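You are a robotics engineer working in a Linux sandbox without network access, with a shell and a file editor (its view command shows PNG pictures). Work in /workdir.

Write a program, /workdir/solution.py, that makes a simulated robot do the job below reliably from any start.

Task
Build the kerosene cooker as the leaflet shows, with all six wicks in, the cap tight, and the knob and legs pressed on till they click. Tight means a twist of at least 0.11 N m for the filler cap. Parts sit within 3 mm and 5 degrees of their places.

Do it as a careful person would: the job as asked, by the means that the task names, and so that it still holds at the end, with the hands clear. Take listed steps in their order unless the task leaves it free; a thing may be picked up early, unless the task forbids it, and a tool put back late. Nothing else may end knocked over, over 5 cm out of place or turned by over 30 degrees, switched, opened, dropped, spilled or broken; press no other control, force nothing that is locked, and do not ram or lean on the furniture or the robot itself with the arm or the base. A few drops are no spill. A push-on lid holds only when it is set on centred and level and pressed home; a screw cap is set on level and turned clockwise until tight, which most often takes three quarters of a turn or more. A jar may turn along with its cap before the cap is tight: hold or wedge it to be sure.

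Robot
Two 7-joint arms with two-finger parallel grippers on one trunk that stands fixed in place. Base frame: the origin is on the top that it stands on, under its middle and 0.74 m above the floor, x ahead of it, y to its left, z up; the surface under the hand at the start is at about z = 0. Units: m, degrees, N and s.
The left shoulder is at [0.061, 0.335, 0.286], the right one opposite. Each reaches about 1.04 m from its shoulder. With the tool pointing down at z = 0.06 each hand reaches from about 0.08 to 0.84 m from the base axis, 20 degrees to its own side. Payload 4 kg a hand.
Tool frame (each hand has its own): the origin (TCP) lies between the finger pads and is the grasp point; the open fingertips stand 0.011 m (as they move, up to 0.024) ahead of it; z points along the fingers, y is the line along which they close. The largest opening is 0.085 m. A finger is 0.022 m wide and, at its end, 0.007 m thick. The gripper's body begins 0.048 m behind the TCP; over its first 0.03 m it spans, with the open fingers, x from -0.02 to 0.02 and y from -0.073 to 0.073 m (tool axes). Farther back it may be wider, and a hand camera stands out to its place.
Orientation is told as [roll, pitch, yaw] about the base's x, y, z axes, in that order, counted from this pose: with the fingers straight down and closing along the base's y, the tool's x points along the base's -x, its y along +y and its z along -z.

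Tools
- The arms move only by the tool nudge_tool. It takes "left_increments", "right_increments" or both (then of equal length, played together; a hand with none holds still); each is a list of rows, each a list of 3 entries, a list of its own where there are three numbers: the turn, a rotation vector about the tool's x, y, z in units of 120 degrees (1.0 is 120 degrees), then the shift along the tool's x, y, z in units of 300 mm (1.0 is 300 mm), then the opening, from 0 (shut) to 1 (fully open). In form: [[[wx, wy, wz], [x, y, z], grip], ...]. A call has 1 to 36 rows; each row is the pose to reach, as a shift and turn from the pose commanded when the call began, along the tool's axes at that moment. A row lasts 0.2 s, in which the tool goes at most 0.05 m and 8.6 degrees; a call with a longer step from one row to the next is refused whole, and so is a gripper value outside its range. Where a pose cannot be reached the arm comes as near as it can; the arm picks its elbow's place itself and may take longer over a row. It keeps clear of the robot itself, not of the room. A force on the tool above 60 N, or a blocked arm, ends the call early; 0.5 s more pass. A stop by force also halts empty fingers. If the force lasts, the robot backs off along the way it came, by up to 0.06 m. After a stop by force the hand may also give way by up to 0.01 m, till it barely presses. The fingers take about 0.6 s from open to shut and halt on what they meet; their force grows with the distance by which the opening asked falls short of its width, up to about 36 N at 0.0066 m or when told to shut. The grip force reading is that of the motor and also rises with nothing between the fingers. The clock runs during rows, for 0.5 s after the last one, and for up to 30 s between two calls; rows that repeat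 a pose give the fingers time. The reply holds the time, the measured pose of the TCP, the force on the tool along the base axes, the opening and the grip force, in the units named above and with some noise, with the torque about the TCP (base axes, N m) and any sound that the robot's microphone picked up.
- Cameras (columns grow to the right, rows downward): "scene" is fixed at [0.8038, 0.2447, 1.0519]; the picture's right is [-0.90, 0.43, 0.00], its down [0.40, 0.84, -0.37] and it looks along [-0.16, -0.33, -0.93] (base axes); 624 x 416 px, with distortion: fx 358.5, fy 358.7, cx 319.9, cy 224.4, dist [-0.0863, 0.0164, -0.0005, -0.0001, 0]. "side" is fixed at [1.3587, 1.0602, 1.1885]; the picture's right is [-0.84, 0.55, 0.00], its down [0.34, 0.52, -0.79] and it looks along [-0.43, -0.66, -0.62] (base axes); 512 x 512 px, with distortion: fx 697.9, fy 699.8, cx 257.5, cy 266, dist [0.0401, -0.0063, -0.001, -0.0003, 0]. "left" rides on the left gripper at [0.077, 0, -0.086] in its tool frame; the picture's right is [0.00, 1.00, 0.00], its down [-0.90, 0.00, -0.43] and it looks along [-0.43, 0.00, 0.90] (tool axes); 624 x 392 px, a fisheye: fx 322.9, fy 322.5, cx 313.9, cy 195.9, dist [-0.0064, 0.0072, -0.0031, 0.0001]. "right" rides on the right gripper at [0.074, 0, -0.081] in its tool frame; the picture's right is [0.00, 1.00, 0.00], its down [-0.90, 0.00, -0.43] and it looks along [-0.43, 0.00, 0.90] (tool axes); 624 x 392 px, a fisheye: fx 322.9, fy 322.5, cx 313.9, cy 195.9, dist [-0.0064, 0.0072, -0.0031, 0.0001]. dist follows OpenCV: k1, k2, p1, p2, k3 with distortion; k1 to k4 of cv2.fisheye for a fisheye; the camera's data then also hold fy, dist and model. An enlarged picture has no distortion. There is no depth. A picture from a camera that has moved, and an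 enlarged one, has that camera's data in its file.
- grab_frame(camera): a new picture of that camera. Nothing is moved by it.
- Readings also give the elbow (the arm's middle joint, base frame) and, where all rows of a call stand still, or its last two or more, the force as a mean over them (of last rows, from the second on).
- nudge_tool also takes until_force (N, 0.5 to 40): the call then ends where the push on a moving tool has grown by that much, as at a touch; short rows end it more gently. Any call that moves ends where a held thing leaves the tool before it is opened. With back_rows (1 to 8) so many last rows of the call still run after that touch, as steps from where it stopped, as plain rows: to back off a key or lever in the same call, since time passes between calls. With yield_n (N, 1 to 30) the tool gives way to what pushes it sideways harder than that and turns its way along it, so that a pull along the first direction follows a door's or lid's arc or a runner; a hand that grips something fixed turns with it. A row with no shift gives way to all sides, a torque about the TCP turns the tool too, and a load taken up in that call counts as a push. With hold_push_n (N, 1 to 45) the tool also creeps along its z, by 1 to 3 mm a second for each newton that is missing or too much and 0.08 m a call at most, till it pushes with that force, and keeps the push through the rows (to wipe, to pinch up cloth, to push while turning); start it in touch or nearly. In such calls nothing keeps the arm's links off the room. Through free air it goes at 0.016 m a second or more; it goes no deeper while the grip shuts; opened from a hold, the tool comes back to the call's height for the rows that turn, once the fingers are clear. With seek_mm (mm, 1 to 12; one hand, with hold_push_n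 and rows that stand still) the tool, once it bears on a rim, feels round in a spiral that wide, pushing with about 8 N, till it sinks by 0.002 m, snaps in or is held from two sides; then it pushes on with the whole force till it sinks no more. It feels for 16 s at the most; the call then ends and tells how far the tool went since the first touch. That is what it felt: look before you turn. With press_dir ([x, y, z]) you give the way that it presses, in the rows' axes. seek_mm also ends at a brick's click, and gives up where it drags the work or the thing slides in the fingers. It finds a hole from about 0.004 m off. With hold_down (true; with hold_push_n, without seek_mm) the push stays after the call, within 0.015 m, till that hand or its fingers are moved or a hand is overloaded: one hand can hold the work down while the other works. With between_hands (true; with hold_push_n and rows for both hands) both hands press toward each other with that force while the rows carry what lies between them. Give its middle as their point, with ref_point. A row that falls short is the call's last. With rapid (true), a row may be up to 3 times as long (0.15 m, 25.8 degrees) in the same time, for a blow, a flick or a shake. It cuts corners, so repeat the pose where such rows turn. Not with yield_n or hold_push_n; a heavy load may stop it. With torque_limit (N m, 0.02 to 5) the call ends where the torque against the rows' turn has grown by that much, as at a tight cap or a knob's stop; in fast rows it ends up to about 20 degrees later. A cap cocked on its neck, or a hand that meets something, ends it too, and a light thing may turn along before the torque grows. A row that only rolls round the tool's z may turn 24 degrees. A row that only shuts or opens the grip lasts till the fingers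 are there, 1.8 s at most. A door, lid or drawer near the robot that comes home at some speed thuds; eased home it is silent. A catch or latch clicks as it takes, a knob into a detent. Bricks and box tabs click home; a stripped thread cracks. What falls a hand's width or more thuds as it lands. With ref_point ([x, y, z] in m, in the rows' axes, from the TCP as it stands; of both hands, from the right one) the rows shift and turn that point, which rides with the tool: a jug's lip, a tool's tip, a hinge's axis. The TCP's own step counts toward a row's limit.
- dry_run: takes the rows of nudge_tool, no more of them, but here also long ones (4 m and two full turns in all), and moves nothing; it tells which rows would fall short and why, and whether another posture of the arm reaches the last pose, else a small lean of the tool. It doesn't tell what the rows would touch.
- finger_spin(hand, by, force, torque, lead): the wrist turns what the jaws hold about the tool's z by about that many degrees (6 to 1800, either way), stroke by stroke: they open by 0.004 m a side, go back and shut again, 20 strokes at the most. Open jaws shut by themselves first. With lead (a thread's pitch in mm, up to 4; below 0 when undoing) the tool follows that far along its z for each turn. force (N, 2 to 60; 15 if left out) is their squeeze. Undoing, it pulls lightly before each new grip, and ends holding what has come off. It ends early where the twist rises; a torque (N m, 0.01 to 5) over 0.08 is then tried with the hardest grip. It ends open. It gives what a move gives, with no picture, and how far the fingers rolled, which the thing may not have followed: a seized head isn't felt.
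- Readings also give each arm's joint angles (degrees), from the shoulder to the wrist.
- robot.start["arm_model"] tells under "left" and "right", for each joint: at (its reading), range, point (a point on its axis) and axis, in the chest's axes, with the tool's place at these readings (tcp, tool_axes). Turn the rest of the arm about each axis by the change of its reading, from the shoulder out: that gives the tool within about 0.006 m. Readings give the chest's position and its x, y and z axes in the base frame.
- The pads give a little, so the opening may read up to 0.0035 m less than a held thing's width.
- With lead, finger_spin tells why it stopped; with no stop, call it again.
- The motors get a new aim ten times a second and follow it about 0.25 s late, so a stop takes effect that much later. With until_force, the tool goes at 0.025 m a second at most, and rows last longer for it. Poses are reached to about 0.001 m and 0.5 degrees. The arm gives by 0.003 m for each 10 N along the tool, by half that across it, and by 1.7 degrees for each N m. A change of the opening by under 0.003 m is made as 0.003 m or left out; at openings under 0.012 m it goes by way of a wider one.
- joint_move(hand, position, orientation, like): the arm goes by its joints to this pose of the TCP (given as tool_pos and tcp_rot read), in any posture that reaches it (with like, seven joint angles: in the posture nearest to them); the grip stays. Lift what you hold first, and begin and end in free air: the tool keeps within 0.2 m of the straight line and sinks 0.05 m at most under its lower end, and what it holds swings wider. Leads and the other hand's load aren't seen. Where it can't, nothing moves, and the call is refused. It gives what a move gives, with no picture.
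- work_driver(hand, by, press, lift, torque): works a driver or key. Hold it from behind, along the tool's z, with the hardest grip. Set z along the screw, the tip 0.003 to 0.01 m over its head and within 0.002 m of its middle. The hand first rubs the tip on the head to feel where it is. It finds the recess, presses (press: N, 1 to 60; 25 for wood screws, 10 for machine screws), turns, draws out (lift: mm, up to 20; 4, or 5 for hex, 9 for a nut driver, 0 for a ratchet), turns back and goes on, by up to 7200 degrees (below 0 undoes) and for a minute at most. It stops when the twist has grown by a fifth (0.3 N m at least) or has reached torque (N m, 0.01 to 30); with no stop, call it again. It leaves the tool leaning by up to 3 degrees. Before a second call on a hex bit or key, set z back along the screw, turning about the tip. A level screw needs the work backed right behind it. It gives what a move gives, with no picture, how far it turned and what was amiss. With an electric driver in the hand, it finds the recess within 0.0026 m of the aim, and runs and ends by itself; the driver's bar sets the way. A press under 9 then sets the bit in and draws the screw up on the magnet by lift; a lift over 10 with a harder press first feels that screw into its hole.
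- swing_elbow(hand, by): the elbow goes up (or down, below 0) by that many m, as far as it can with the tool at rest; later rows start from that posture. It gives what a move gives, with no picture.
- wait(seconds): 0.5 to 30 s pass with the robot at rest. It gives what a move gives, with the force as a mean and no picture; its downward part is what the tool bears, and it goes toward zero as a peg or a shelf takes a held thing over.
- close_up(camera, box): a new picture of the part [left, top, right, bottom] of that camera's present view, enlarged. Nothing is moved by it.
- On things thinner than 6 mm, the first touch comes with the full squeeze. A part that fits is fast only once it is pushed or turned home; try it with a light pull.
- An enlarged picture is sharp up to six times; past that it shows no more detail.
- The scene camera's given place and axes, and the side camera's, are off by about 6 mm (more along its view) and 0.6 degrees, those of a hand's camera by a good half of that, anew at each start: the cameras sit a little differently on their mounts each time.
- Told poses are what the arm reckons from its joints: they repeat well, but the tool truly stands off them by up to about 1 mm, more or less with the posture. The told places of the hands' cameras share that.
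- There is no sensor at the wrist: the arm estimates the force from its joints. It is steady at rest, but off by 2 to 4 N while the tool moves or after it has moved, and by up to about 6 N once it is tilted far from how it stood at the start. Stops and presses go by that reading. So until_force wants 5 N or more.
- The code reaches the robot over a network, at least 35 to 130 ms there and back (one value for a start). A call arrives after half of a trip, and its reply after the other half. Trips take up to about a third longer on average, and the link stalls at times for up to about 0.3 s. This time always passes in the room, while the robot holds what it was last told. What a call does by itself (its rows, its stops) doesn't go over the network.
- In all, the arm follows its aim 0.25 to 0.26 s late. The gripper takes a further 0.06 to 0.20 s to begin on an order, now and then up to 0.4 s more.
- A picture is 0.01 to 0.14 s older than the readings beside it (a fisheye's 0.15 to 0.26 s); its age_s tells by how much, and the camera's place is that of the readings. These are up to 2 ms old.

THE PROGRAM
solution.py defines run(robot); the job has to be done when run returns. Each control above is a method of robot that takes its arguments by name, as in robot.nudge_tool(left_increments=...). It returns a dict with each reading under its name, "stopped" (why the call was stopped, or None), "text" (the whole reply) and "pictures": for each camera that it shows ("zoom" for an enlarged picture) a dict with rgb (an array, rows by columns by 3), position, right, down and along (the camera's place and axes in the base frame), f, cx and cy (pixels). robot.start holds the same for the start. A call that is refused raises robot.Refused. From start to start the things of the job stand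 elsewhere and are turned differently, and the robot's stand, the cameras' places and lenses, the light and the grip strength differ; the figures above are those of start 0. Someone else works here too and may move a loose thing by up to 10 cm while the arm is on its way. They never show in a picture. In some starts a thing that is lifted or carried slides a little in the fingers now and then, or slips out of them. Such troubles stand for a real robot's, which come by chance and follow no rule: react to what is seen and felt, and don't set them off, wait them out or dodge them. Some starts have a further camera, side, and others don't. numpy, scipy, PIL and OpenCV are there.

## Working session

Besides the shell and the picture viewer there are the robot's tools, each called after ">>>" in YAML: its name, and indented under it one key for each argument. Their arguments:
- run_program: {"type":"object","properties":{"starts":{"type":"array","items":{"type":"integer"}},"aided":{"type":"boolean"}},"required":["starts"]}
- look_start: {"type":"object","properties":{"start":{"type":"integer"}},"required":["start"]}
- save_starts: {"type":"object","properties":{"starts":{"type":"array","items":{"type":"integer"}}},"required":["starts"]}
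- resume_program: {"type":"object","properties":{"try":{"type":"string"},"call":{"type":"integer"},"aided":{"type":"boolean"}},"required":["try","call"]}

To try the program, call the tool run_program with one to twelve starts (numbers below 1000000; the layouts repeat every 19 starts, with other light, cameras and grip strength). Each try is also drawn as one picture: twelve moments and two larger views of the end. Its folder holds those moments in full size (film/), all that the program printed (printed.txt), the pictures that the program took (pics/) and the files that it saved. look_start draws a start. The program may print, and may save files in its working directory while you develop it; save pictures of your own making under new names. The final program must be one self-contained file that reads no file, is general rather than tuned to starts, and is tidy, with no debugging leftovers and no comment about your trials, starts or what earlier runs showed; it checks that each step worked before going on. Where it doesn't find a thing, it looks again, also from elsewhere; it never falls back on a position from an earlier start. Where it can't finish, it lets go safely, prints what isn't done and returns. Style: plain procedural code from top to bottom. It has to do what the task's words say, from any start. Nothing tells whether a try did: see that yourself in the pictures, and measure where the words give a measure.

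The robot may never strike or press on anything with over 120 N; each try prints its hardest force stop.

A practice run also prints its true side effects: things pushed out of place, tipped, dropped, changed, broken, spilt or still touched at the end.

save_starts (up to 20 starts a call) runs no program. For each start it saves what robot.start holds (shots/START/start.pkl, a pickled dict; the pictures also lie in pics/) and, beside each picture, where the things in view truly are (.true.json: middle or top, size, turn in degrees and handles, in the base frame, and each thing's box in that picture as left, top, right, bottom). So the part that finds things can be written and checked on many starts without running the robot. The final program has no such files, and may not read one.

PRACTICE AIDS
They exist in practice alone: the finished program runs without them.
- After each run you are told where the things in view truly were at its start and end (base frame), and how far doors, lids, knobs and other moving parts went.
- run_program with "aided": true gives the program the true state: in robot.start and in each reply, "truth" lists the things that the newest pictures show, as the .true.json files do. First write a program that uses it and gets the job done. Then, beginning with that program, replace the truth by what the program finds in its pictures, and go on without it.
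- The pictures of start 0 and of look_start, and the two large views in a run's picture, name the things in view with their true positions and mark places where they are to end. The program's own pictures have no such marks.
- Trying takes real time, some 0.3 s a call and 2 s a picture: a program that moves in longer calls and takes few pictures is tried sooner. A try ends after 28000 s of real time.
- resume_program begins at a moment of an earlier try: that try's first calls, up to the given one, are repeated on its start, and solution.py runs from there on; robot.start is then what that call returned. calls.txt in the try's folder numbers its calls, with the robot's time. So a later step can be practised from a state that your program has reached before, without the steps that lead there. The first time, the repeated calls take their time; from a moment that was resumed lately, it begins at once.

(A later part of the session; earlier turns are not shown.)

```bash
cd /workdir/dev; cat src/10_head.py src/20_shapes.py
```

```text
"""Builds the kerosene cooker in the leaflet's order: knob and cap, six wicks, small sleeve, wide
sleeve, flame spreader, heat shield, three legs, pan ring.

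Every thing has a small outline model. It is found by matching that outline to the edges in the
cameras' pictures, measured again just before it is gripped, once more in the fingers, and a last
time in its place. Poses are 4 x 4 matrices in the base frame; a thing's own frame lies in the
middle of its foot, with z along its axis.
"""
from contextlib import suppress
from types import SimpleNamespace

import cv2
import numpy as np
from scipy.optimize import least_squares
from scipy.spatial.transform import Rotation

MM = 0.001
HANDS = ("left", "right")
UP = np.array([0.0, 0.0, 1.0])
BOARD_TOP = 9 * MM

S = SimpleNamespace()


class Trouble(Exception):
    """A step that cannot be carried out as things stand."""


class OutOfSight(Trouble):
    """A place that no hand's camera can be brought to look at."""


    """Something turned out otherwise than planned; the step is planned anew."""


# ---------------------------------------------------------------- poses

def unit(v):
    return v / (np.linalg.norm(v, axis=-1, keepdims=True) + 1e-12)


def pose(position=(0, 0, 0), turn=None):
    T = np.eye(4)
    T[:3, 3] = position
    if turn is not None:
        T[:3, :3] = turn
    return T


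def turn_by(rotvec):
    return pose(turn=Rotation.from_rotvec(rotvec).as_matrix())


def turn_z(degrees):
    c, s = np.cos(np.radians(degrees)), np.sin(np.radians(degrees))
    return np.array([[c, -s, 0, 0], [s, c, 0, 0], [0, 0, 1, 0], [0, 0, 0, 1.0]])


def turn_y(degrees):
    c, s = np.cos(np.radians(degrees)), np.sin(np.radians(degrees))
    return np.array([[c, 0, s, 0], [0, 1, 0, 0], [-s, 0, c, 0], [0, 0, 0, 1.0]])


def inverse(T):
    return pose(-T[:3, :3].T @ T[:3, 3], T[:3, :3].T)


def apply(T, points):
    return np.asarray(points) @ T[:3, :3].T + T[:3, 3]


def shifted(T, by):
    return pose(T[:3, 3] + by, T[:3, :3])


def rotvec_of(T):
    return Rotation.from_matrix(T[:3, :3]).as_rotvec()


def angle_between(a, b):
    return np.degrees(np.arccos(np.clip(unit(a) @ unit(b), -1, 1)))


def turn_between(A, B):
    return np.degrees(np.arccos(np.clip((np.sum(A[:3, :3] * B[:3, :3]) - 1) / 2, -1, 1)))


def tilt_of(T):
    return angle_between(T[:3, 2], UP)


def heading(v):
    return np.degrees(np.arctan2(v[1], v[0]))


def polar(radius, degrees):
    return radius * np.cos(np.radians(degrees)), radius * np.sin(np.radians(degrees))


def grid(centre, reach, step):
    """Points on the table, row by row, in a square around (x, y)."""
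    steps = np.arange(-round(reach / step), round(reach / step) + 1) * step
    return np.stack(np.meshgrid(centre[0] + steps, centre[1] + steps, 0), axis=-1).reshape(-1, 3)


DOWN = turn_y(180)


# ---------------------------------------------------------------- the things' shapes, in mm

def shape(radius, height, circles=(), walls=(), solids=(), lines=(), colour=None, face=(), grain=0.15, raised=0):
    """circles: (r, z, x, y) edges; walls: (r, z0, z1, x, y) cylinders whose sides show;
    solids: (r_in, r_out, z0, z1, x, y) tubes that hide and obstruct; lines: straight edges;
    face: points that should show the named colour; grain: how far ribs make the edges stray;
    raised: how much higher up than the thing itself its outline shows."""
    def table(rows, width):
        return np.array([list(row) + [0] * (width - len(row)) for row in rows], float).reshape(-1, width) * MM
    return SimpleNamespace(radius=radius * MM, height=height * MM, circles=table(circles, 4),
                           walls=table(walls, 5), solids=table(solids, 6), lines=table(lines, 6),
                           colour=colour, face=table(face, 3), grain=grain * MM, raised=raised * MM)


def around(radius, z, count):
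    return [(*polar(radius, 360 * k / count), z) for k in range(count)]


def polygon(corners):
    return [(*a, *b) for a, b in zip(corners, corners[1:] + corners[:1])]


def tube_shape(outer, inner, height, colour=None, face=()):
    return shape(outer, height, [(outer, height), (inner + 0.5, height), (outer, 0), (inner + 0.5, 0)],
                 [(outer, 0, height)], [(inner, outer, 0, height)], colour=colour, face=face)


TUBES = [polar(34, 30 + 60 * k) for k in range(6)]
SOCKETS = [polar(85, 60 + 120 * k) for k in range(3)]
NECK = polar(85, 0)
SPINDLE = polar(85, 120)
FINS = (0, 120, 240)
TANK_LEVELS = ((103, 55), (56, 61.5), (42.7, 67.5), (20.7, 79.5))

SHAPES = {
    "tank": shape(
        105, 87,
        [(100, 55), (105, 50), (54.6, 61), (41, 67), (18.5, 79), (9.1, 65, *NECK), (6.3, 65, *NECK),
         (2.8, 73.2, *SPINDLE)]
        + [(r, z, *at) for at in TUBES for r, z in ((6.8, 87), (4.6, 85.6))]
        + [(r, 71.1, *at) for at in SOCKETS for r in (10.5, 8)],
        [(4, 56, 71.5, *SPINDLE), (9.1, 56, 65, *NECK)],
        [(0, 105, 0, 50), (0, 100, 50, 55), (0, 56, 55, 60), (0, 42.7, 60, 66), (0, 20.7, 66, 77.5),
         (0, 9.1, 55, 65, *NECK), (0, 4, 55, 72, *SPINDLE)]
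        + [(5.7, 6.8, 66, 87, *at) for at in TUBES] + [(6.5, 10.5, 55, 71, *at) for at in SOCKETS],
        colour="green", face=around(68, 55, 12)),
    "board": shape(205, 9, lines=polygon([(150, 140, 9), (-150, 140, 9), (-150, -140, 9), (150, -140, 9)]),
                   colour="bright", face=[(x, y, 9) for x in (-135, 0, 135) for y in (-125, 0, 125)]),
    "leaflet": shape(270, 253, lines=polygon([(0, 215, 0), (0, -215, 0), (-160, -215, 253), (-160, 215, 253)]),
                     colour="white", face=[(-160 * k, y, 253 * k) for k in (0.04, 0.35, 0.65, 0.9)
                                           for y in (-205, -100, 0, 100, 205)]),
    "cap": shape(13.1, 17, [(12, 17.1), (13, 16.1), (13.1, 0), (9.6, 0)], [(13.1, 0, 16)],
                 [(9.6, 13.1, 0, 16), (0, 13.1, 14, 16)], colour="red", face=around(6, 12, 3) + around(6, 5, 3),
                 grain=0.28),
    "knob": shape(11.5, 18, [(10.5, 18.1), (11.5, 17), (11.6, 0), (5.1, 0)], [(11.5, 0, 17)],
                  [(0, 11.4, 0, 17)], colour="white", face=around(4, 11, 5), grain=0.28),
    "wick": shape(4, 40, [(2.93, 40), (3.92, 38.9), (3.92, 0.8)], [(3.92, 1, 39)], [(0, 3.9, 0.8, 39)],
                  colour="white", face=[(0, 0, z) for z in (20, 27, 33, 37, 39)]),
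    "wick ends": shape(4, 40, [(2.93, 40), (3.92, 38.9), (3.92, 0.8)], solids=[(0, 3.9, 0.8, 39)]),
    "small sleeve": tube_shape(24.45, 21.5, 65),
    "wide sleeve": tube_shape(46.55, 43.6, 75),
    "spreader": shape(29, 26, [(6, 26.1), (7.45, 24.6), (28.5, 10.1), (28.9, 7.3), (20.5, 0)], [(7.45, 11, 24.5)],
                      [(0, 29, 7, 9.7), (0, 20.5, 0, 7), (0, 7.4, 10, 24.5)]),
    "shield": tube_shape(60.2, 57.4, 100, colour="dark", face=around(59, 80, 8)),
    "leg": shape(6, 121, [(1.9, 121), (5.75, 108), (5.9, 0.6)], [(6, 1, 108), (3.3, 109, 118.5)],
                 [(0, 6, 0.8, 108), (0, 3.3, 108, 119)]),
    "lying leg": shape(6, 121, [(1.5, 119.5), (4.4, 1.5)], [(4.4, 2, 107), (2.3, 109, 119)], [(0, 4.3, 2, 107)],
                       colour="bright", face=[(0, 0, z) for z in range(3, 119, 9)], grain=0.8, raised=2),
    "ring": shape(
        96, 27, [(77.9, 4), (64, 4), (63.9, 0)] + [(r, 4, *at) for at in SOCKETS for r in (11, 4.4)],
        solids=[(64.1, 77.5, 0, 4.6)] + [(4.8, 10.8, 0, 4.6, *at) for at in SOCKETS]
        + [(0, 3, 4, 27, *polar(r, fin)) for fin in FINS for r in range(39, 76, 5)],
        lines=[(*apply(turn_z(fin), (37, y, 26.8)), *apply(turn_z(fin), (76, y, 26.8)))
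               for fin in FINS for y in (-2.7, 2.7)],
        colour="dark", face=around(70, 4, 12)),
    "ring band": shape(78, 27, [(77.9, 4), (64, 4), (63.9, 0)], solids=[(64.1, 77.5, 0, 4.6)],
                       colour="dark", face=around(70, 4, 12)),
    "cap bore": shape(9.6, 17, [(9.6, 0)]),
    "knob bore": shape(5.1, 18, [(5.1, 0)], grain=0.28),
    "wick holder": shape(7.5, 16, [(7.5, 16), (5.2, 16), (7.5, 0)], [(7.5, 0, 16)], [(5.2, 7.5, 0, 16)]),
    "leg holder": shape(10, 25, [(10, 25), (7.4, 25), (10, 0)], [(10, 0, 25)], [(7.4, 10, 0, 25)]),
}
ROWS = {"wick": 40 * (np.arange(6) - 2.5), "leg": 70 * (np.arange(3) - 1.0)}
SHAPES["wick row"] = shape(
    45, 40, [(r, z, 0, y) for y in ROWS["wick"] for r, z in ((3.8, 40), (7.5, 16))],
    [(r, z0, z1, 0, y) for y in ROWS["wick"] for r, z0, z1 in ((4, 16, 40), (7.5, 0, 16))],
    [(0, 7.5, 0, 16, 0, y) for y in ROWS["wick"]])
SHAPES["leg row"] = shape(
    45, 40, [(r, z, 0, y) for y in ROWS["leg"] for r, z in ((6, 108), (10, 25))],
    [(r, z0, z1, 0, y) for y in ROWS["leg"] for r, z0, z1 in ((6, 25, 108), (10, 0, 25))],
    [(0, 10, 0, 25, 0, y) for y in ROWS["leg"]])


def middle_of(kind, T):
    return apply(T, (0, 0, SHAPES[kind].height / 2))


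def end_for_end(kind, T):
    return T @ pose(UP * SHAPES[kind].height) @ turn_y(180)


def size_of(kind):
    return np.hypot(SHAPES[kind].radius, SHAPES[kind].height / 2)


def finger_tip(width):
    """How far the fingertips stand ahead of the tool's origin at this opening."""
    return np.sqrt(0.05715 ** 2 - (width / 2 - 0.0049) ** 2) - 0.0328


def with_mirror_images(boxes):
    return np.array(boxes + [(x0, -y1, z0, x1, -y0, z1) for x0, y0, z0, x1, y1, z1 in boxes])


def hand_boxes(width):
    """The gripper as boxes (low corner, high corner) in the tool frame."""
    half, tip = width / 2 / MM, finger_tip(width) / MM
    finger = [(-11, half, tip - 38, 11, half + 7.5, tip),
              (-8, half + 7, tip - 40, 8, half + 13.5, tip - 6),
              (-16, half - 1, tip - 56, 16, half + 32, tip - 38)]
    body = [(-23, -min(half + 49, 77), tip - 72, 23, min(half + 49, 77), tip - 54),
            (-23, -77, -100, 23, 77, tip - 72),
            (-56, -17, -123, -28, 17, -82),
            (30, -17, -125, 100, 17, -77),
            (-41, -41, -200, 41, 41, -97),
            (30, -51, -166, 80, 51, -137),
            (-49, -49, -355, 49, 49, -200)]
    return np.vstack([with_mirror_images(finger), body]).reshape(-1, 2, 3) * MM


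def finger_screen(width):
    """The boxes, in the tool frame, that hide things from the hand's own camera."""
    half, tip = width / 2 / MM, finger_tip(width) / MM
    finger = [(-11.3, half, tip - 38, 11.3, half + 7.5, tip), (-8, half + 7, tip - 40, 8, half + 13.5, tip - 6),
              (-15, half + 1, tip - 50, 15, half + 17, tip - 38), (-8, half + 15, -70, 8, half + 32, tip - 44),
              (-20, min(half, 25), -70, 20, half + 17, tip - 50), (-8, half + 30, -70, 8, half + 49, tip - 54),
              (-20, 0, -100, 20, 70, -54)]
    return with_mirror_images(finger).reshape(-1, 2, 3) * MM


def outline(kind, T, eye, spacing, fewest=8):
    """Points and tangents, in the thing's own frame, of the edges that it shows to an eye."""
    form = SHAPES[kind]
    eye = apply(inverse(T), eye)
    points, tangents = [], []
    for r, z, x, y in form.circles:
        count = int(np.clip(2 * np.pi * r / spacing, fewest, 72))
        a = (np.arange(count) + 0.5) * 2 * np.pi / count
        points.append(np.c_[x + r * np.cos(a), y + r * np.sin(a), np.full(count, z)])
        tangents.append(np.c_[-np.sin(a), np.cos(a), np.zeros(count)])
    lines = list(form.lines)
    for r, z0, z1, x, y in form.walls:
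        away = np.hypot(eye[0] - x, eye[1] - y)
        if away > 1.5 * r:
            for side in (-1, 1):
                dx, dy = polar(r, heading(eye[:2] - (x, y)) + side * np.degrees(np.arccos(r / away)))
                lines.append(np.array([x + dx, y + dy, z0, x + dx, y + dy, z1]))
    for line in lines:
        run = line[3:] - line[:3]
        count = int(min(np.linalg.norm(np.cross(run, unit(eye - line[:3]))) / spacing, 36))
        points.append(line[:3] + run * ((np.arange(count) + 0.5) / max(count, 1))[:, None])
        tangents.append(np.tile(unit(run), (count, 1)))
    points, tangents = np.vstack(points), np.vstack(tangents)
    free = ~behind_solids(points, eye, form.solids, 0.35 * MM)
    return points[free] + form.raised * T[2, :3], tangents[free]


def behind_solids(points, eye, solids, shrink):
    """Which points are hidden from the eye by upright tubes (all in one frame)."""
    inner, outer, z0, z1, x, y = solids.T[:, :, None]
    ray = eye - points
    rise = np.where(np.abs(ray[:, 2]) < 1e-9, 1e-9, ray[:, 2])
    a, b = (z0 + shrink - points[:, 2]) / rise, (z1 - shrink - points[:, 2]) / rise
    enter, leave = np.maximum(np.minimum(a, b), 0), np.minimum(np.maximum(a, b), 1)
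    dx, dy = points[:, 0] - x, points[:, 1] - y
    nearest = -(dx * ray[:, 0] + dy * ray[:, 1]) / (ray[:, 0] ** 2 + ray[:, 1] ** 2 + 1e-12)
    radii = [np.hypot(dx + t * ray[:, 0], dy + t * ray[:, 1])
             for t in (np.clip(nearest, enter, leave), enter, leave)]
    hollow = (inner > 0) & (np.maximum(radii[1], radii[2]) < inner + shrink)
    return ((enter < leave) & (radii[0] < outer - shrink) & ~hollow).any(axis=0)


def behind_boxes(points, eye, boxes):
    ray = eye - points
    ray = np.where(np.abs(ray) < 1e-9, 1e-9, ray)
    a, b = (boxes[:, None, 0] - points) / ray, (boxes[:, None, 1] - points) / ray
    enter, leave = np.minimum(a, b).max(axis=2), np.maximum(a, b).min(axis=2)
    return (np.maximum(enter, 0) < np.minimum(leave, 1)).any(axis=0)
```

```bash
cd /workdir/dev; cat src/30_vision.py; cat src/70_grips.py
```

```text
# ---------------------------------------------------------------- reading pictures

def camera_pose(picture):
    u, _, v = np.linalg.svd(np.c_[picture["right"], picture["down"], picture["along"]])
    return pose(picture["position"], u @ v)


def make_view(camera, picture, tool=None, width=None):
    rgb = picture["rgb"].astype(np.float32)
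    told = camera_pose(picture) if tool is None else tool @ S.mount[camera]
    return SimpleNamespace(camera=camera, told=told, f=picture["f"], rgb=rgb, maps={},
                           centre=np.array([picture["cx"], picture["cy"]]), tool=tool, width=width)


def eye_pose(view):
    return view.told @ S.mount_error[view.camera]


def project(view, points):
    local = apply(inverse(eye_pose(view)), points)
    return local[..., :2] / np.maximum(local[..., 2:], 1e-3) * view.f + view.centre


def pixel_size(view, point):
    return max(apply(inverse(eye_pose(view)), point)[2], 0.02) / view.f


def sample(image, pixels):
    pixels = np.asarray(pixels, np.float32)
    return cv2.remap(image, pixels[..., 0], pixels[..., 1], cv2.INTER_LINEAR, borderMode=cv2.BORDER_CONSTANT)


def gradients(view, blur):
    """Colour gradients along columns and rows, as a share of the brightness nearby."""
    blur = 2 ** (round(2 * np.log2(max(blur, 1))) / 2)
    if blur not in view.maps:
        smooth = cv2.GaussianBlur(view.rgb, (0, 0), blur)
        size = int(12 * blur) | 1
        level = cv2.blur(cv2.blur(smooth, (size, size)), (size, size)) + 20
        view.maps[blur] = [cv2.Sobel(smooth, -1, dx, 1 - dx) * (blur / 8) / level for dx in (1, 0)]
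    return view.maps[blur]


def edge_field(view, blur):
    """Per pixel: how surely an edge runs there, times (cos, sin) of twice its normal's angle."""
    key = ("edges", round(2 * np.log2(max(blur, 1))))
    if key not in view.maps:
        gx, gy = gradients(view, blur / 1.4)
        xx, yy, xy = (gx * gx).sum(axis=2), (gy * gy).sum(axis=2), (gx * gy).sum(axis=2)
        field = np.dstack([xx - yy, 2 * xy]) / (xx + yy + 0.07 ** 2)[..., None]
        view.maps[key] = cv2.GaussianBlur(field, (0, 0), max(blur / 2, 0.5))
    return view.maps[key]


def colour_field(view, colour):
    """Per pixel: how well it shows a colour, from 0 to 1, judged against all but the green tank."""
    if colour not in view.maps:
        log = np.log(cv2.GaussianBlur(view.rgb, (0, 0), 1) + 10)
        some = log[::4, ::4].reshape(-1, 3)
        greenness = some[:, 1] - some[:, 0]
        r, g, b = np.moveaxis(log - np.median(some[greenness <= max(0.2, np.quantile(greenness, 0.1))], axis=0), 2, 0)
        amount = {"red": (r - 2 * g + b - 0.15) / 0.3, "green": (g - r - 0.15) / 0.25,
                  "white": np.minimum((b - 0.1) / 0.3, (b - r + 0.02) / 0.12), "bright": (r - 0.02) / 0.15,
                  "dark": (-r - 0.25) / 0.35}[colour]
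        view.maps[colour] = np.clip(amount, 0, 1)
    return view.maps[colour]


def as_seen(kind, T, views):
    """The shape and the pictures to go by. A polished leg that lies mirrors the wood in its flanks;
    only its top shows, as a thinner rod that is bluer than its surroundings."""
    if kind != "leg" or abs(T[2, 2]) > 0.28:
        return kind, views
    for view in views:
        if "blueness" not in view.maps:
            blueness = 150 * (view.rgb[..., [2] * 3] + 10) / (view.rgb[..., :1] + 10)
            view.maps["blueness"] = SimpleNamespace(**{**vars(view), "rgb": blueness, "maps": {}})
    return "lying leg", [view.maps["blueness"] for view in views]


def in_sight(view, points, others=()):
    """Which points lie in the picture and are hidden neither by the fingers nor by other things."""
    eye = eye_pose(view)[:3, 3]
    pixels = project(view, points)
    free = ((pixels > 3) & (pixels < np.array(view.rgb.shape[1::-1]) - 4)).all(axis=1)
    if view.tool is not None:
        to_tool = inverse(view.tool)
        free &= ~behind_boxes(apply(to_tool, points), apply(to_tool, eye), finger_screen(view.width))
    for kind, T in others:
        to_thing = inverse(T)
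        free &= ~behind_solids(apply(to_thing, points), apply(to_thing, eye), SHAPES[kind].solids, 0.1 * MM)
    return free


def edge_normals(view, T, points, tangents):
    pixels = project(view, apply(T, points))
    along = unit(project(view, apply(T, points + 0.2 * MM * tangents)) - pixels)
    return pixels, np.c_[-along[:, 1], along[:, 0]]


def scan(kind, views, stance, spots, step):
    """Scores, about 0 to 1, for a thing in a pose that is shifted by each of the spots in turn."""
    kind, views = as_seen(kind, stance, views)
    form, scores = SHAPES[kind], np.zeros(len(spots))
    tiles = (spots - spots.min(axis=0)) // max(0.1, 40 * step) @ (1, 100, 10000)
    for tile in np.unique(tiles):
        chosen = tiles == tile
        centre = spots[chosen].mean(axis=0)
        T, offsets = shifted(stance, centre), spots[chosen] - centre
        for view in views:
            eye = eye_pose(view)
            points, tangents = outline(kind, T, eye[:3, 3], max(form.radius, form.height / 2) / 5)
            if len(points) < 4:
                continue
            nx, ny = edge_normals(view, T, points, tangents)[1].T
            wanted = np.c_[nx * nx - ny * ny, 2 * nx * ny].astype(np.float32).ravel()
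            field = edge_field(view, step / 2 / pixel_size(view, centre))
            score = look_up(view, field, apply(T, points), offsets).reshape(len(offsets), -1) @ wanted / len(points)
            if form.colour:
                shade = look_up(view, colour_field(view, form.colour), apply(T, form.face), offsets).mean(axis=1)
                score = score * (0.5 + 0.5 * shade) + 0.15 * shade
            scores[chosen] += score / len(views)
    return scores


def look_up(view, image, points, offsets):
    """An image's values at each point (columns) shifted by each offset (rows)."""
    eye = eye_pose(view)
    x, y, z = (apply(inverse(eye), points).T.astype(np.float32)[:, None]
               + (offsets @ eye[:3, :3]).T.astype(np.float32)[:, :, None])
    scale, (cx, cy) = np.float32(view.f) / np.maximum(z, 1e-3), view.centre.astype(np.float32)
    return cv2.remap(image, x * scale + cx, y * scale + cy, cv2.INTER_LINEAR)


def best_matches(kind, views, stances, spots, step, count=1, apart=0.0):
    """The best-scoring (score, pose) pairs; with apart, no two of them nearer than that. The spots
    are the same for all the stances, or a list with an array for each."""
    found, best = [], []
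    for stance, places in zip(stances, spots if isinstance(spots, list) else [spots] * len(stances)):
        scores = scan(kind, views, stance, places, step)
        for _ in range(count):
            k = scores.argmax()
            found.append((scores[k], stance, places[k]))
            scores[np.linalg.norm(places - places[k], axis=1) < max(apart, 3 * step)] = -1
    for score, stance, place in sorted(found, key=lambda match: -match[0]):
        if len(best) < count and all(np.linalg.norm(place - other) >= apart for _, _, other in best):
            best.append((score, stance, place))
    return [(score, shifted(stance, place)) for score, stance, place in best]


def match_edges(kind, T, view, scale, others):
    """Pairs each visible outline point with the nearest clear edge across it."""
    form = SHAPES[kind]
    points, tangents = outline(kind, T, eye_pose(view)[:3, 3], max(form.radius, form.height / 2) / 16, 20)
    free = in_sight(view, apply(T, points), others)
    points, tangents = points[free], tangents[free]
    if len(points) < 6:
        return None
    pixels, normals = edge_normals(view, T, points, tangents)
    blur = max(scale / pixel_size(view, middle_of(kind, T)), 1)
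    reach = np.linspace(-5, 5, 21) * blur
    line = pixels[:, None] + normals[:, None] * reach[:, None]
    gx, gy = (sample(g, line) for g in gradients(view, blur))
    nx, ny = normals.T[:, :, None, None]
    across, along = np.linalg.norm(gx * nx + gy * ny, axis=2), np.linalg.norm(gx * ny - gy * nx, axis=2)
    before, here, after = across[:, :-2], across[:, 1:-1], across[:, 2:]
    sure = (here >= before) * (here > after) * (here > 1.8 * along[:, 1:-1]) * here ** 2 / (here ** 2 + 0.035 ** 2)
    row, best = np.arange(len(points)), (sure * np.exp(-(reach[1:-1] / blur) ** 2 / 18)).argmax(axis=1)
    before, here, after = before[row, best], here[row, best], after[row, best]
    offset = reach[best + 1] + blur / 4 * np.clip((after - before) / (2 * here - before - after + 1e-9), -1, 1)
    return SimpleNamespace(view=view, points=points, normals=normals, edges=pixels + normals * offset[:, None],
                           offset=offset, sure=sure[row, best], blur=blur)


def fit(kind, start, views, spread, frame=None, others=(), coarse=0.8 * MM):
    """Moves a thing's outline onto the pictures' edges. spread tells how far the start pose may be
    off, in mm along and degrees about the axes of frame. Of several views each may be a little out
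    of place itself. Returns the pose and the share of its outline that lies on an edge."""
    kind, views = as_seen(kind, start, views)
    frame = pose(middle_of(kind, start), start[:3, :3]) if frame is None else frame
    in_frame = inverse(frame) @ start
    spread = np.array(spread) * np.repeat([MM, np.radians(1)], 3)
    plays = [eye_pose(view)[:3, :2] * MM * (len(views) > 1) for view in views]

    def moved(x):
        T = frame @ pose(x[:3] * spread[:3]) @ turn_by(x[3:6] * spread[3:]) @ in_frame
        return T, [shifted(T, play @ shift) for play, shift in zip(plays, x[6:].reshape(-1, 2))]

    def match_all(x, scale):
        return [match_edges(kind, T, view, scale, others) for T, view in zip(moved(x)[1], views)]

    def misses(x, matches):
        return np.concatenate([((project(m.view, apply(T, m.points)) - m.edges) * m.normals).sum(axis=1)
                               for T, m in zip(moved(x)[1], matches) if m])

    finest = max(min(pixel_size(view, middle_of(kind, start)) for view in views), SHAPES[kind].grain - 0.3 * MM)
    scales = [coarse / 2 ** k for k in range(6) if coarse / 2 ** k > 1.3 * finest] + [finest]
    x = np.zeros(6 + 2 * len(views))
    ones = np.eye(len(x))
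    for scale in np.repeat(scales, 3):
        matches = match_all(x, scale)
        if not any(matches):
            return start, 0.0
        blur = np.concatenate([np.full(len(m.sure), m.blur) for m in matches if m])
        worth = np.concatenate([m.sure * min(1, 60 / len(m.sure)) / (0.7 * m.blur) ** 2 for m in matches if m])
        miss = misses(x, matches)
        slope = np.stack([(misses(x + 1e-3 * e, matches) - miss) / 1e-3 for e in ones], axis=1)
        change = np.zeros(len(x))
        for width in (4, 2.5, 1.6, 1.6):
            weight = worth / (1 + ((miss + slope @ change) / (width * blur)) ** 2) ** 2
            change = -np.linalg.solve(slope.T * weight @ slope + ones, slope.T * weight @ miss + x)
        x += change
    hits = [m.sure * np.exp(-(m.offset / (1.6 * m.blur)) ** 2) for m in match_all(x, SHAPES[kind].grain) if m]
    return moved(x)[0], float(sum(map(np.sum, hits)) / max(sum(map(len, hits)), 20))

# ---------------------------------------------------------------- choosing a grip

def pinch(place, lean, thickness, reach=0.0, release=7.0, makeshift=0.0):
    """A grip whose fingertips stand reach mm beyond a place on a thing, leaning about the closing line.
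    A makeshift one costs that much more, and only serves to move the thing to a better spot."""
    tool = place @ turn_y(lean) @ DOWN @ pose(UP * (reach * MM - finger_tip(thickness * MM)))
    return SimpleNamespace(tool=tool, lean=lean, thickness=thickness * MM, release=(thickness + release) * MM,
                           cost=min(abs(lean), 33) / 18 + makeshift, mounts=not makeshift)


def safe_reach(radius, lean):
    """How far leaning fingertips may reach past the axis of a thing that lies on its side."""
    cos, sin = np.abs(polar(1, lean))
    return min((radius - 1.5 - 11 * cos) / sin, 6)


def round_grips(radius, low, steep_low=None):
    """Grips across a round thing that keep the fingers above the height low. The steep ones also
    keep them off the table when the thing lies on its side."""
    grips = []
    for lean in (0, 15, -15, 28, -28) + ((50, 56, 61) + ((-33, -40) if radius > 10 else ()) if steep_low else ()):
        cos, sin = polar(1, abs(lean))
        steep = abs(lean) > 30
        reach = safe_reach(radius, lean) if steep else min(radius / 3, 4)
        height = (steep_low if steep else low) + reach * cos + 11 * sin
        grips.append(pinch(pose(UP * height * MM), lean, 2 * radius, reach))
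    return grips


def side_grips(radius, height, shares=(0.5,)):
    """Makeshift grips across a thing that lies on its side, at these shares of its length."""
    return [pinch(pose(UP * height * share * MM), side * lean, 2 * radius, safe_reach(radius, lean),
                  makeshift=0.1 + abs(lean - 90) / 40 + 2 * abs(share - 0.5))
            for share in shares for lean in (90, 75, 105, 61, 119) for side in (1, -1)]


def end_grips(length):
    """Makeshift grips of a short rod by its two ends, in the middle or at a corner of the pads."""
    across = pose(UP * length / 2 * MM) @ turn_by((np.pi / 2, 0, 0))
    return [pinch(across @ pose((aside * MM, 0, 0)), 0, length, 2, makeshift=3) for aside in (0, 8.5, -8.5)]


def both_ends(grips, height):
    turned = [SimpleNamespace(**vars(grip)) for grip in grips]
    for grip in turned:
        grip.tool, grip.mounts = pose(UP * height * MM) @ turn_y(180) @ grip.tool, False
    return grips + turned


def wall_grips(radius, low, thickness, turns, release):
    return [pinch(pose(np.array([radius, 0, low + 11 * np.sin(np.radians(abs(lean)))]) * MM) @ turn_z(turn),
                  lean, thickness, release=release) for turn in turns for lean in (0, 12, -12, 22, -22, 33, -33)]


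GRIPS = {"cap": both_ends(round_grips(13.1, 2.6, 2.2), 17) + side_grips(13.1, 17),
         "knob": both_ends(round_grips(11.4, 2.6, 2.2), 18) + side_grips(11.4, 18),
         "wick": round_grips(4, 25, 23) + side_grips(4, 40, (0.5, 0.1, 0.9)) + end_grips(40),
         "leg": round_grips(6, 80, 56) + side_grips(6, 108, (0.5, 0.3, 0.7, 0.08, 0.92)),
         "small sleeve": round_grips(24.3, 44, 25) + side_grips(24.3, 65, (0.5, 0.2, 0.8)),
         "spreader": round_grips(7.5, 12.5) + [pinch(pose(UP * (13.3 + polar(11, abs(lean))[1]) * MM), lean, 15, 2.5)
                                               for lean in (40, -40, 52, -52)],
         "wide sleeve": wall_grips(44.3, 52, 4, (90, -90), 4.5),
         "shield": wall_grips(58.2, 84, 3.7, (90, -90), 7), "ring": wall_grips(47, 7, 6, (0, 180), 7)}
HOVER = 0.055


def spins_of(kind):
    return [turn_z(a) for a in range(0, 360, 120 if kind == "ring" else 15)]


def keep_spin(kind, old, new):
    """The pose new, spun about its own axis to lie as close as it can to old."""
    if kind == "ring":
        return min((new @ spin for spin in spins_of(kind)), key=lambda T: turn_between(T, old))
    M = new[:3, :3].T @ old[:3, :3]
    return new @ turn_z(heading([M[0, 0] + M[1, 1], M[1, 0] - M[0, 1]]))


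def level_sideways(kind, T):
    """The same pose of a round thing, spun about its axis till its y axis is level."""
    if kind == "ring":
        return T
    return pose(T[:3, 3]) @ turn_z(heading(T[:3, 2])) @ turn_y(tilt_of(T))


def usable(hand, tools, width, cloud, above, watch=None):
    """Those tool poses that the hand can come down to from above, as (cost, pose, joints).
    From up there its camera should see the point watch."""
    options = []
    near = cloud[np.linalg.norm(cloud[:, :2] - tools[0][:2, 3], axis=1) < 0.45]
    for T in tools:
        joints = posture(hand, T) if abs(T[2, 1]) < 0.2 and T[2, 2] < -0.45 else None
        high = None if joints is None else posture(hand, shifted(T, UP * above))
        if high is None:
            continue
        gap, floor = hand_clearance(T, width, near)
        if gap < 1.2 * MM or floor < 0.8 * MM or arm_clearance(hand, joints, cloud) < 0.015:
            continue
        if lift_needed(T, hand_boxes(width), near[near[:, 2] > T[2, 3] - 0.01], 0.7 * MM) > 0:
            continue
        cost = max(strain(joints), strain(high)) + 2.5 * max(0, 1 - gap / 0.008) ** 2 + 4 * abs(T[2, 1])
        cost += 2 * sum(np.linalg.norm((T - U)[:3, 3]) < 0.008 and turn_between(T, U) < 20 for U in S.shunned)
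        if watch is not None:
            eye = apply(T, S.mount[hand][:3, 3]) + UP * above
            cost += 3 * np.mean([np.any([behind_solids(apply(inverse(U), watch + grid((0, 0), 0.008, 0.008)),
                                                       apply(inverse(U), eye), SHAPES[kind].solids, 0)
                                         for kind, U in S.things.values() if kind in ("shield", "wide sleeve", "tank")],
                                        axis=0)])
        options.append((cost, T, joints))
    return options


def plan_move(name, T, goals, grips, above, watch=None):
    """The easiest way to take a thing from the pose T to one of the goals, or None."""
    kind, cloud, best = S.things[name][0], obstacles([name]), None
    ends = [T, end_for_end(kind, T)] if kind == "wick" else [T]
    starts = [level_sideways(kind, end) @ spin for end in ends for spin in spins_of(kind)]
    for hand in sorted(HANDS, key=lambda hand: np.linalg.norm(S.shoulder[hand] - T[:3, 3])):
        now = joints_of(hand)
        for grip in sorted(grips, key=lambda grip: grip.cost):
            if best and grip.cost + 0.5 > best.cost:
                break
            for room in (0.013, 0.007):
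                width = min(grip.thickness + room, OPEN)
                picks = usable(hand, [start @ grip.tool for start in starts], width, cloud, HOVER)
                if picks:
                    break
            places = picks and usable(hand, [goal @ grip.tool for goal in goals], grip.release, cloud, above, watch)
            for pick_cost, pick, first in picks:
                for place_cost, place, last in places:
                    cost = (grip.cost + pick_cost + place_cost + 100 * (0.013 - room)
                            + (np.abs(first - now).max() + np.abs(last - first).max()) / 200)
                    if not best or cost < best.cost:
                        best = SimpleNamespace(cost=cost, hand=hand, grip=grip, width=width, pick=pick, place=place,
                                               start=pick @ inverse(grip.tool), goal=place @ inverse(grip.tool))
    return best
```

```bash
cd /workdir/dev; cat src/40_arms.py
```

```text
# ---------------------------------------------------------------- the arms and the room they need

UPPER_ARM, FOREARM, WRIST_TO_TOOL = 0.4208, 0.3143, 0.3095
JOINT_SIGNS = {"left": np.array([-1, 1, 1, 1, 1, 1, 1]), "right": np.array([1, 1, -1, 1, -1, 1, -1])}
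JOINT_LIMITS = np.array([165, 115, 165, 141, 160, 111, 158])
OPEN = 0.085


def command(name, **arguments):
    reply = getattr(S.robot, name)(**arguments)
    S.reading.update(reply)
    S.clicks += any(sound in str(reply.get("heard", "")) for sound in ("snap", "click"))
    trace(name, arguments, reply)  #DBG
    return reply


def tool_pose(hand):
    turn = Rotation.from_euler("xyz", S.reading[hand + "_tcp_rot"], degrees=True).as_matrix()
    return pose(S.reading[hand + "_tool_pos"], turn) @ DOWN


def joints_of(hand):
    return np.array(S.reading[hand + "_joint angles"])


def width_of(hand):
    return S.reading[hand + "_gripper_width"]


def arm_links(hand, joints):
    """The elbow's and the wrist's place and the tool's pose at these joint angles."""
    a = joints * JOINT_SIGNS[hand]
    elbow = pose(S.shoulder[hand]) @ turn_z(a[0]) @ turn_y(a[1]) @ pose(UP * UPPER_ARM)
    wrist = elbow @ turn_z(a[2]) @ turn_y(a[3]) @ pose(UP * FOREARM)
    tool = wrist @ turn_z(a[4]) @ turn_y(a[5]) @ turn_z(a[6] + 180) @ pose(UP * WRIST_TO_TOOL)
    return elbow[:3, 3], wrist[:3, 3], tool


def elbow_axes(hand, wrist):
    out = unit(wrist - S.shoulder[hand])
    up = unit(UP - out * out[2])
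    return out, up, np.cross(up, out) * (1 if hand == "left" else -1)


def swivel_of(hand):
    """By how many degrees the elbow is swung outward from straight up."""
    elbow, wrist, _ = arm_links(hand, joints_of(hand))
    _, up, side = elbow_axes(hand, wrist)
    return heading([(elbow - S.shoulder[hand]) @ up, (elbow - S.shoulder[hand]) @ side])


def posture(hand, T, swivel=15):
    """Joint angles for a tool pose with the elbow up, or None if it is not well within reach."""
    wrist = apply(T, (0, 0, -WRIST_TO_TOOL))
    span = np.linalg.norm(wrist - S.shoulder[hand])
    if not 0.2 < span < 0.716:
        return None
    out, up, side = elbow_axes(hand, wrist)
    along = (UPPER_ARM ** 2 - FOREARM ** 2 + span ** 2) / (2 * span)
    rise, swing = polar(np.sqrt(max(UPPER_ARM ** 2 - along ** 2, 0)), swivel)
    upper = unit(out * along + up * rise + side * swing)
    forward = 1 if upper[:2] @ out[:2] > 0 else -1
    a1, a2 = heading(upper * forward), forward * angle_between(upper, UP)
    A = (turn_z(a1) @ turn_y(a2))[:3, :3]
    lower = A.T @ (wrist - S.shoulder[hand] - upper * UPPER_ARM)
    a3, a4 = heading(lower), angle_between(lower, UP)
    M = (A @ (turn_z(a3) @ turn_y(a4))[:3, :3]).T @ (T @ turn_z(180))[:3, :3]
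    joints = np.array([a1, a2, a3, a4, heading(M[:, 2]), angle_between(M[:, 2], UP), heading([-M[2, 0], M[2, 1]])])
    return joints * JOINT_SIGNS[hand] if (np.abs(joints) < JOINT_LIMITS).all() and joints[5] > 12 else None


def strain(joints):
    """Grows from 0 as a posture nears a joint's limit or the arm's full stretch."""
    return (np.sum(np.clip((np.abs(joints) - JOINT_LIMITS) / 30 + 1, 0, 1) ** 2)
            + np.clip((45 - joints[3]) / 20, 0, 1) ** 2 + np.clip((35 - joints[5]) / 20, 0, 1) ** 2)


def surface_points(kind, rise=0.012):
    """Points all over a thing, in its own frame, to keep the hands off."""
    if kind == "leaflet":
        k, y = np.meshgrid(np.linspace(0, 1.06, 22), np.linspace(-0.225, 0.225, 31))
        return np.c_[0.008 - 0.16 * k.ravel(), y.ravel(), 0.258 * k.ravel()]
    if kind == "board":
        return np.vstack([np.linspace(line[:3], line[3:], 60) for line in SHAPES[kind].lines])
    points = []
    for inner, outer, z0, z1, x, y in SHAPES[kind].solids:
        levels = [(outer, z) for z in np.linspace(z0, z1, int((z1 - z0) / rise) + 2)]
        for r, z in levels + [(r, z1) for r in np.arange(inner, outer - 0.002, 0.008)]:
            points += [(x + dx, y + dy, z) for dx, dy, _ in around(r, z, int(2 * np.pi * r / 0.006) + 4)]
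    return np.array(points)


SURFACES = {kind: surface_points(kind) for kind in SHAPES}


def obstacles(without=(), posts=True):
    carried = [held.name for held in S.held.values()]
    clouds = [apply(T, SURFACES[kind]) for name, (kind, T) in S.things.items()
              if name not in without and name not in carried]
    if posts:
        clouds.append([(x + dx, y + dy, z)
                       for x, y, top in ((0, 0, 0.7), (*S.shoulder["left"][:2], 0.2), (*S.shoulder["right"][:2], 0.2))
                       for z in np.arange(0, top, 0.025) for dx, dy, _ in around(0.06, z, 14)])
    return np.vstack([np.zeros((1, 3))] + clouds)


def floor_under(points, margin=0.0):
    """The height of the table, board or tank under each point."""
    height = np.zeros(np.shape(points)[:-1])
    for kind, T in S.things.values():
        if kind == "board":
            local = np.abs(apply(inverse(T), points)[..., :2])
            height = np.maximum(height, BOARD_TOP * (local < np.array([0.15, 0.14]) + margin).all(axis=-1))
        for radius, level in TANK_LEVELS if kind == "tank" else ():
            away = np.linalg.norm(points[..., :2] - T[:2, 3], axis=-1)
            height = np.maximum(height, level * MM * (away < radius * MM + margin))
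    return height


def floor_gap(T, boxes):
    corners = apply(T, np.stack([np.where(pick, boxes[:, 1], boxes[:, 0]) for pick in np.ndindex(2, 2, 2)]))
    return (corners[..., 2] - floor_under(corners)).min()


def hand_clearance(T, width, cloud):
    """How far the hand stays off the points, 0.04 m at most, and off the floor."""
    boxes, local = hand_boxes(width), apply(inverse(T), cloud)
    low, high = boxes[:, 0], boxes[:, 1]
    local = local[((local > low.min(axis=0) - 0.04) & (local < high.max(axis=0) + 0.04)).all(axis=1)]
    outside = np.maximum(low[:, None] - local, local - high[:, None])
    gaps = np.linalg.norm(np.maximum(outside, 0), axis=2) + np.minimum(outside.max(axis=2), 0)
    return gaps.min(initial=0.04), floor_gap(T, boxes)


def arm_clearance(hand, joints, cloud):
    elbow, wrist, _ = arm_links(hand, joints)
    cloud = cloud[(cloud[:, 2] > min(wrist[2], elbow[2], 0.28) - 0.1)
                  & (np.linalg.norm(cloud[:, :2] - S.shoulder[hand][:2], axis=1) > 0.07)]
    links = np.vstack([np.linspace(S.shoulder[hand], elbow, 10), np.linspace(elbow, wrist, 8)])
    return np.linalg.norm(cloud[:, None] - links, axis=2).min(initial=1) - 0.05


def box_around(kind):
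    form = SHAPES[kind]
    return np.array([[(-form.radius, -form.radius, 0), (form.radius, form.radius, form.height)]])


def lift_needed(T, boxes, cloud, margin):
    """How far boxes, given in the frame T, must rise to pass over the points and the floor."""
    boxes = boxes + np.array([-margin, margin])[:, None]
    span = apply(T, np.stack([np.where(pick, boxes[:, 1], boxes[:, 0]) for pick in np.ndindex(2, 2, 2)]))[..., :2]
    cloud = cloud[((cloud[:, :2] > span.min(axis=(0, 1))) & (cloud[:, :2] < span.max(axis=(0, 1)))).all(axis=1)]
    local, ray = apply(inverse(T), cloud), np.where(np.abs(T[2, :3]) < 1e-6, 1e-6, T[2, :3])
    a, b = (boxes[:, None, 0] - local) / ray, (boxes[:, None, 1] - local) / ray
    enter, leave = np.minimum(a, b).max(axis=2), np.maximum(a, b).min(axis=2)
    return (-enter[enter < leave]).max(initial=-floor_gap(T, boxes))


# ---------------------------------------------------------------- moving

def lose_sight(name, point):
    S.last_seen[name] = np.array(point)
    S.things.pop(name, None)
    raise Again(f"the {name} is not where it was")


def check_load(hand):
    held = S.held[hand]
    if width_of(hand) < held.width - 2.5 * MM:
        del S.held[hand]
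        middle = middle_of(held.kind, tool_pose(hand) @ held.pose)
        S.upset |= np.linalg.norm((middle - S.things["tank"][1][:3, 3])[:2]) < 0.14 + size_of(held.kind)
        print(f"the {held.name} slipped out of the fingers")
        note("dropped", held.name, fmt(tool_pose(hand) @ held.pose))  #DBG
        lose_sight(held.name, middle)


def play(hand, path, **options):
    """Runs the tool through a list of poses, one for each row. Returns the last reply."""
    while True:
        start = inverse(tool_pose(hand))
        rows = []
        for T in path[:36]:
            step = start @ T
            if rows and turn_between(step, np.eye(4)) > 170:
                break
            rows.append([(np.degrees(rotvec_of(step)) / 120).tolist(), (step[:3, 3] / 0.3).tolist(),
                         S.opening[hand] / OPEN])
        reply = command("nudge_tool", **{hand + "_increments": rows}, **options)
        if hand in S.held and S.opening[hand] == 0:
            check_load(hand)
        rest = path[len(rows):]
        if reply["stopped"] or not rest:
            return reply
        path = between(tool_pose(hand), rest[0], 0.04) + rest[1:]


def between(A, B, step, turn=7.0):
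    """Poses on the straight way from A to B, at most step m and turn degrees apart."""
    count = int(max(np.linalg.norm(B[:3, 3] - A[:3, 3]) / step, turn_between(A, B) / turn)) + 1
    rotvec = rotvec_of(inverse(A) @ B)
    return [shifted(A @ turn_by(rotvec * k / count), (B[:3, 3] - A[:3, 3]) * k / count) for k in range(1, count + 1)]


def line_to(hand, goal, step=0.015, rest=0, **options):
    return play(hand, between(tool_pose(hand), goal, step, 4.0) + [goal] * rest, **options)


def rise(hand, by, step=0.012, rest=0):
    return line_to(hand, shifted(tool_pose(hand), UP * by), step, rest)


def set_opening(hand, width):
    S.opening[hand] = float(np.clip(width, 0, OPEN))
    return play(hand, [tool_pose(hand)] * (2 if width > 0 else 4))


def within_reach(hand, T):
    """The pose, leaned about the fingertips as far as it takes to bring the wrist within reach."""
    for _ in range(25):
        arm = apply(T, (0, 0, -WRIST_TO_TOOL)) - S.shoulder[hand]
        span = np.linalg.norm(arm)
        if 0.24 < span < 0.718:
            break
        axis = unit(np.cross(T[:3, 2], arm)) * np.radians(1.5 if span > 0.5 else -1.5)
        T = pose(T[:3, 3], turn_by(axis)[:3, :3] @ T[:3, :3])
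    return T


def crossing(hand, start, goal):
    """Poses straight across from start to goal, on which the tool turns the way its joints allow."""
    first, last = joints_of(hand), posture(hand, goal, np.clip(swivel_of(hand), 0, 30))
    last = posture(hand, goal) if last is None else last
    if last is None:
        return [start] + between(start, goal, 0.015, 5.0)
    errors = [rotvec_of(inverse(arm_links(hand, q)[2]) @ T) for q, T in ((first, start), (last, goal))]
    count = int(max(np.linalg.norm(goal[:2, 3] - start[:2, 3]) / 0.015, np.abs(last - first).max() / 8)) + 1
    path = []
    for k in np.linspace(0, 1, count + 1):
        T = arm_links(hand, first + k * (last - first))[2] @ turn_by(errors[0] + k * (errors[1] - errors[0]))
        T[:3, 3] = start[:3, 3] + k * (goal[:3, 3] - start[:3, 3])
        path.append(T)
    return path


def paced(corners, step):
    """Rows along a chain of poses, which start and end gently."""
    fine = [corners[0]]
    for T in corners[1:]:
        fine += between(fine[-1], T, step / 6, 7.6 / 6)
    effort = np.cumsum([0] + [max(np.linalg.norm(A[:3, 3] - B[:3, 3]) / step, turn_between(A, B) / 7.6)
                              for A, B in zip(fine, fine[1:])])
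    rows, k = [], 0
    while k < len(fine) - 1:
        stride = min(1, 0.4 + 0.6 * effort[k], 0.3 + 0.4 * (effort[-1] - effort[k]))
        k = max(k + 1, np.searchsorted(effort, effort[k] + stride, side="right") - 1)
        rows.append(fine[k])
    return rows


def travel(hand, goal):
    """Goes to a pose in free air, over all that stands on the way. A load is kept low."""
    if swivel_of(hand) > 36 and joints_of(hand)[6] < 130:
        command("swing_elbow", hand=hand, by=0.2)
    start, cloud, held = tool_pose(hand), obstacles(posts=False), S.held.get(hand)
    boxes = np.vstack([hand_boxes(width_of(hand)), hand_boxes(S.opening[hand])])
    straight = crossing(hand, start, goal)
    heights = np.array([T[2, 3] for T in straight])
    way = np.arange(len(straight)) * max(np.linalg.norm(goal[:2, 3] - start[:2, 3]) / len(straight), 0.006)
    if held:
        heights[1:-1] = 0
    path, margin = straight, 0.016 + 0.03 * S.bumps
    for _ in range(2):
        needed = [T[2, 3] + max(lift_needed(T, boxes, cloud, margin),
                                lift_needed(T @ held.pose, box_around(held.kind), cloud, margin) if held else -1)
                  for T in path]
        slopes = 1.2 * np.maximum(np.abs(way - way[:, None]) - 0.017, 0)
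        heights = (np.maximum(heights, needed) - slopes).max(axis=1) if held else np.maximum(
            heights, (needed - slopes / 2).max(axis=1))
        path = [within_reach(hand, pose((*T[:2, 3], z), T[:3, :3])) for T, z in zip(straight, heights)]
    reply = play(hand, paced([start] + path + [goal], 0.03 if held else 0.044) + [goal])
    if not reply["stopped"] and off_pose(hand, goal):
        reply = line_to(hand, goal, rest=1)
    if reply["stopped"] and "left the tool" not in reply["stopped"]:
        S.bumps, S.upset = S.bumps + 1, True
        rise(hand, 0.05)
        raise (Again if S.bumps < 3 else Trouble)(f"the {hand} hand met something on its way")


def off_pose(hand, goal):
    T = tool_pose(hand)
    return np.linalg.norm(T[:3, 3] - goal[:3, 3]) > 0.004 or turn_between(T, goal) > 2.5


def home_pose(hand):
    """High and out to the hand's own side, with the wrist in the middle of its range."""
    side = 25 if hand == "left" else -25
    return pose(S.shoulder[hand] + (*polar(0.42, side), 0.06)) @ turn_z(side + 180) @ DOWN


def straighten(hand):
    """Brings the arm home by its joints, which also puts the elbow back up."""
    T = tool_pose(hand)
    if T[2, 3] < 0.33:
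        line_to(hand, within_reach(hand, shifted(T, UP * (0.34 - T[2, 3]))), 0.03)
    goal = home_pose(hand)
    angles = Rotation.from_matrix((goal @ DOWN)[:3, :3]).as_euler("xyz", degrees=True)
    command("joint_move", hand=hand, position=goal[:3, 3].tolist(), orientation=angles.tolist(),
            like=posture(hand, goal).tolist())


def go_home(hand):
    if np.linalg.norm(tool_pose(hand)[:3, 3] - home_pose(hand)[:3, 3]) > 0.02:
        travel(hand, home_pose(hand))


def make_way(hand):
    """Gets a hand ready for work and the other one out of its way."""
    go_home(HANDS[hand == "left"])
    if not -25 < swivel_of(hand) < 75:
        straighten(hand)
```

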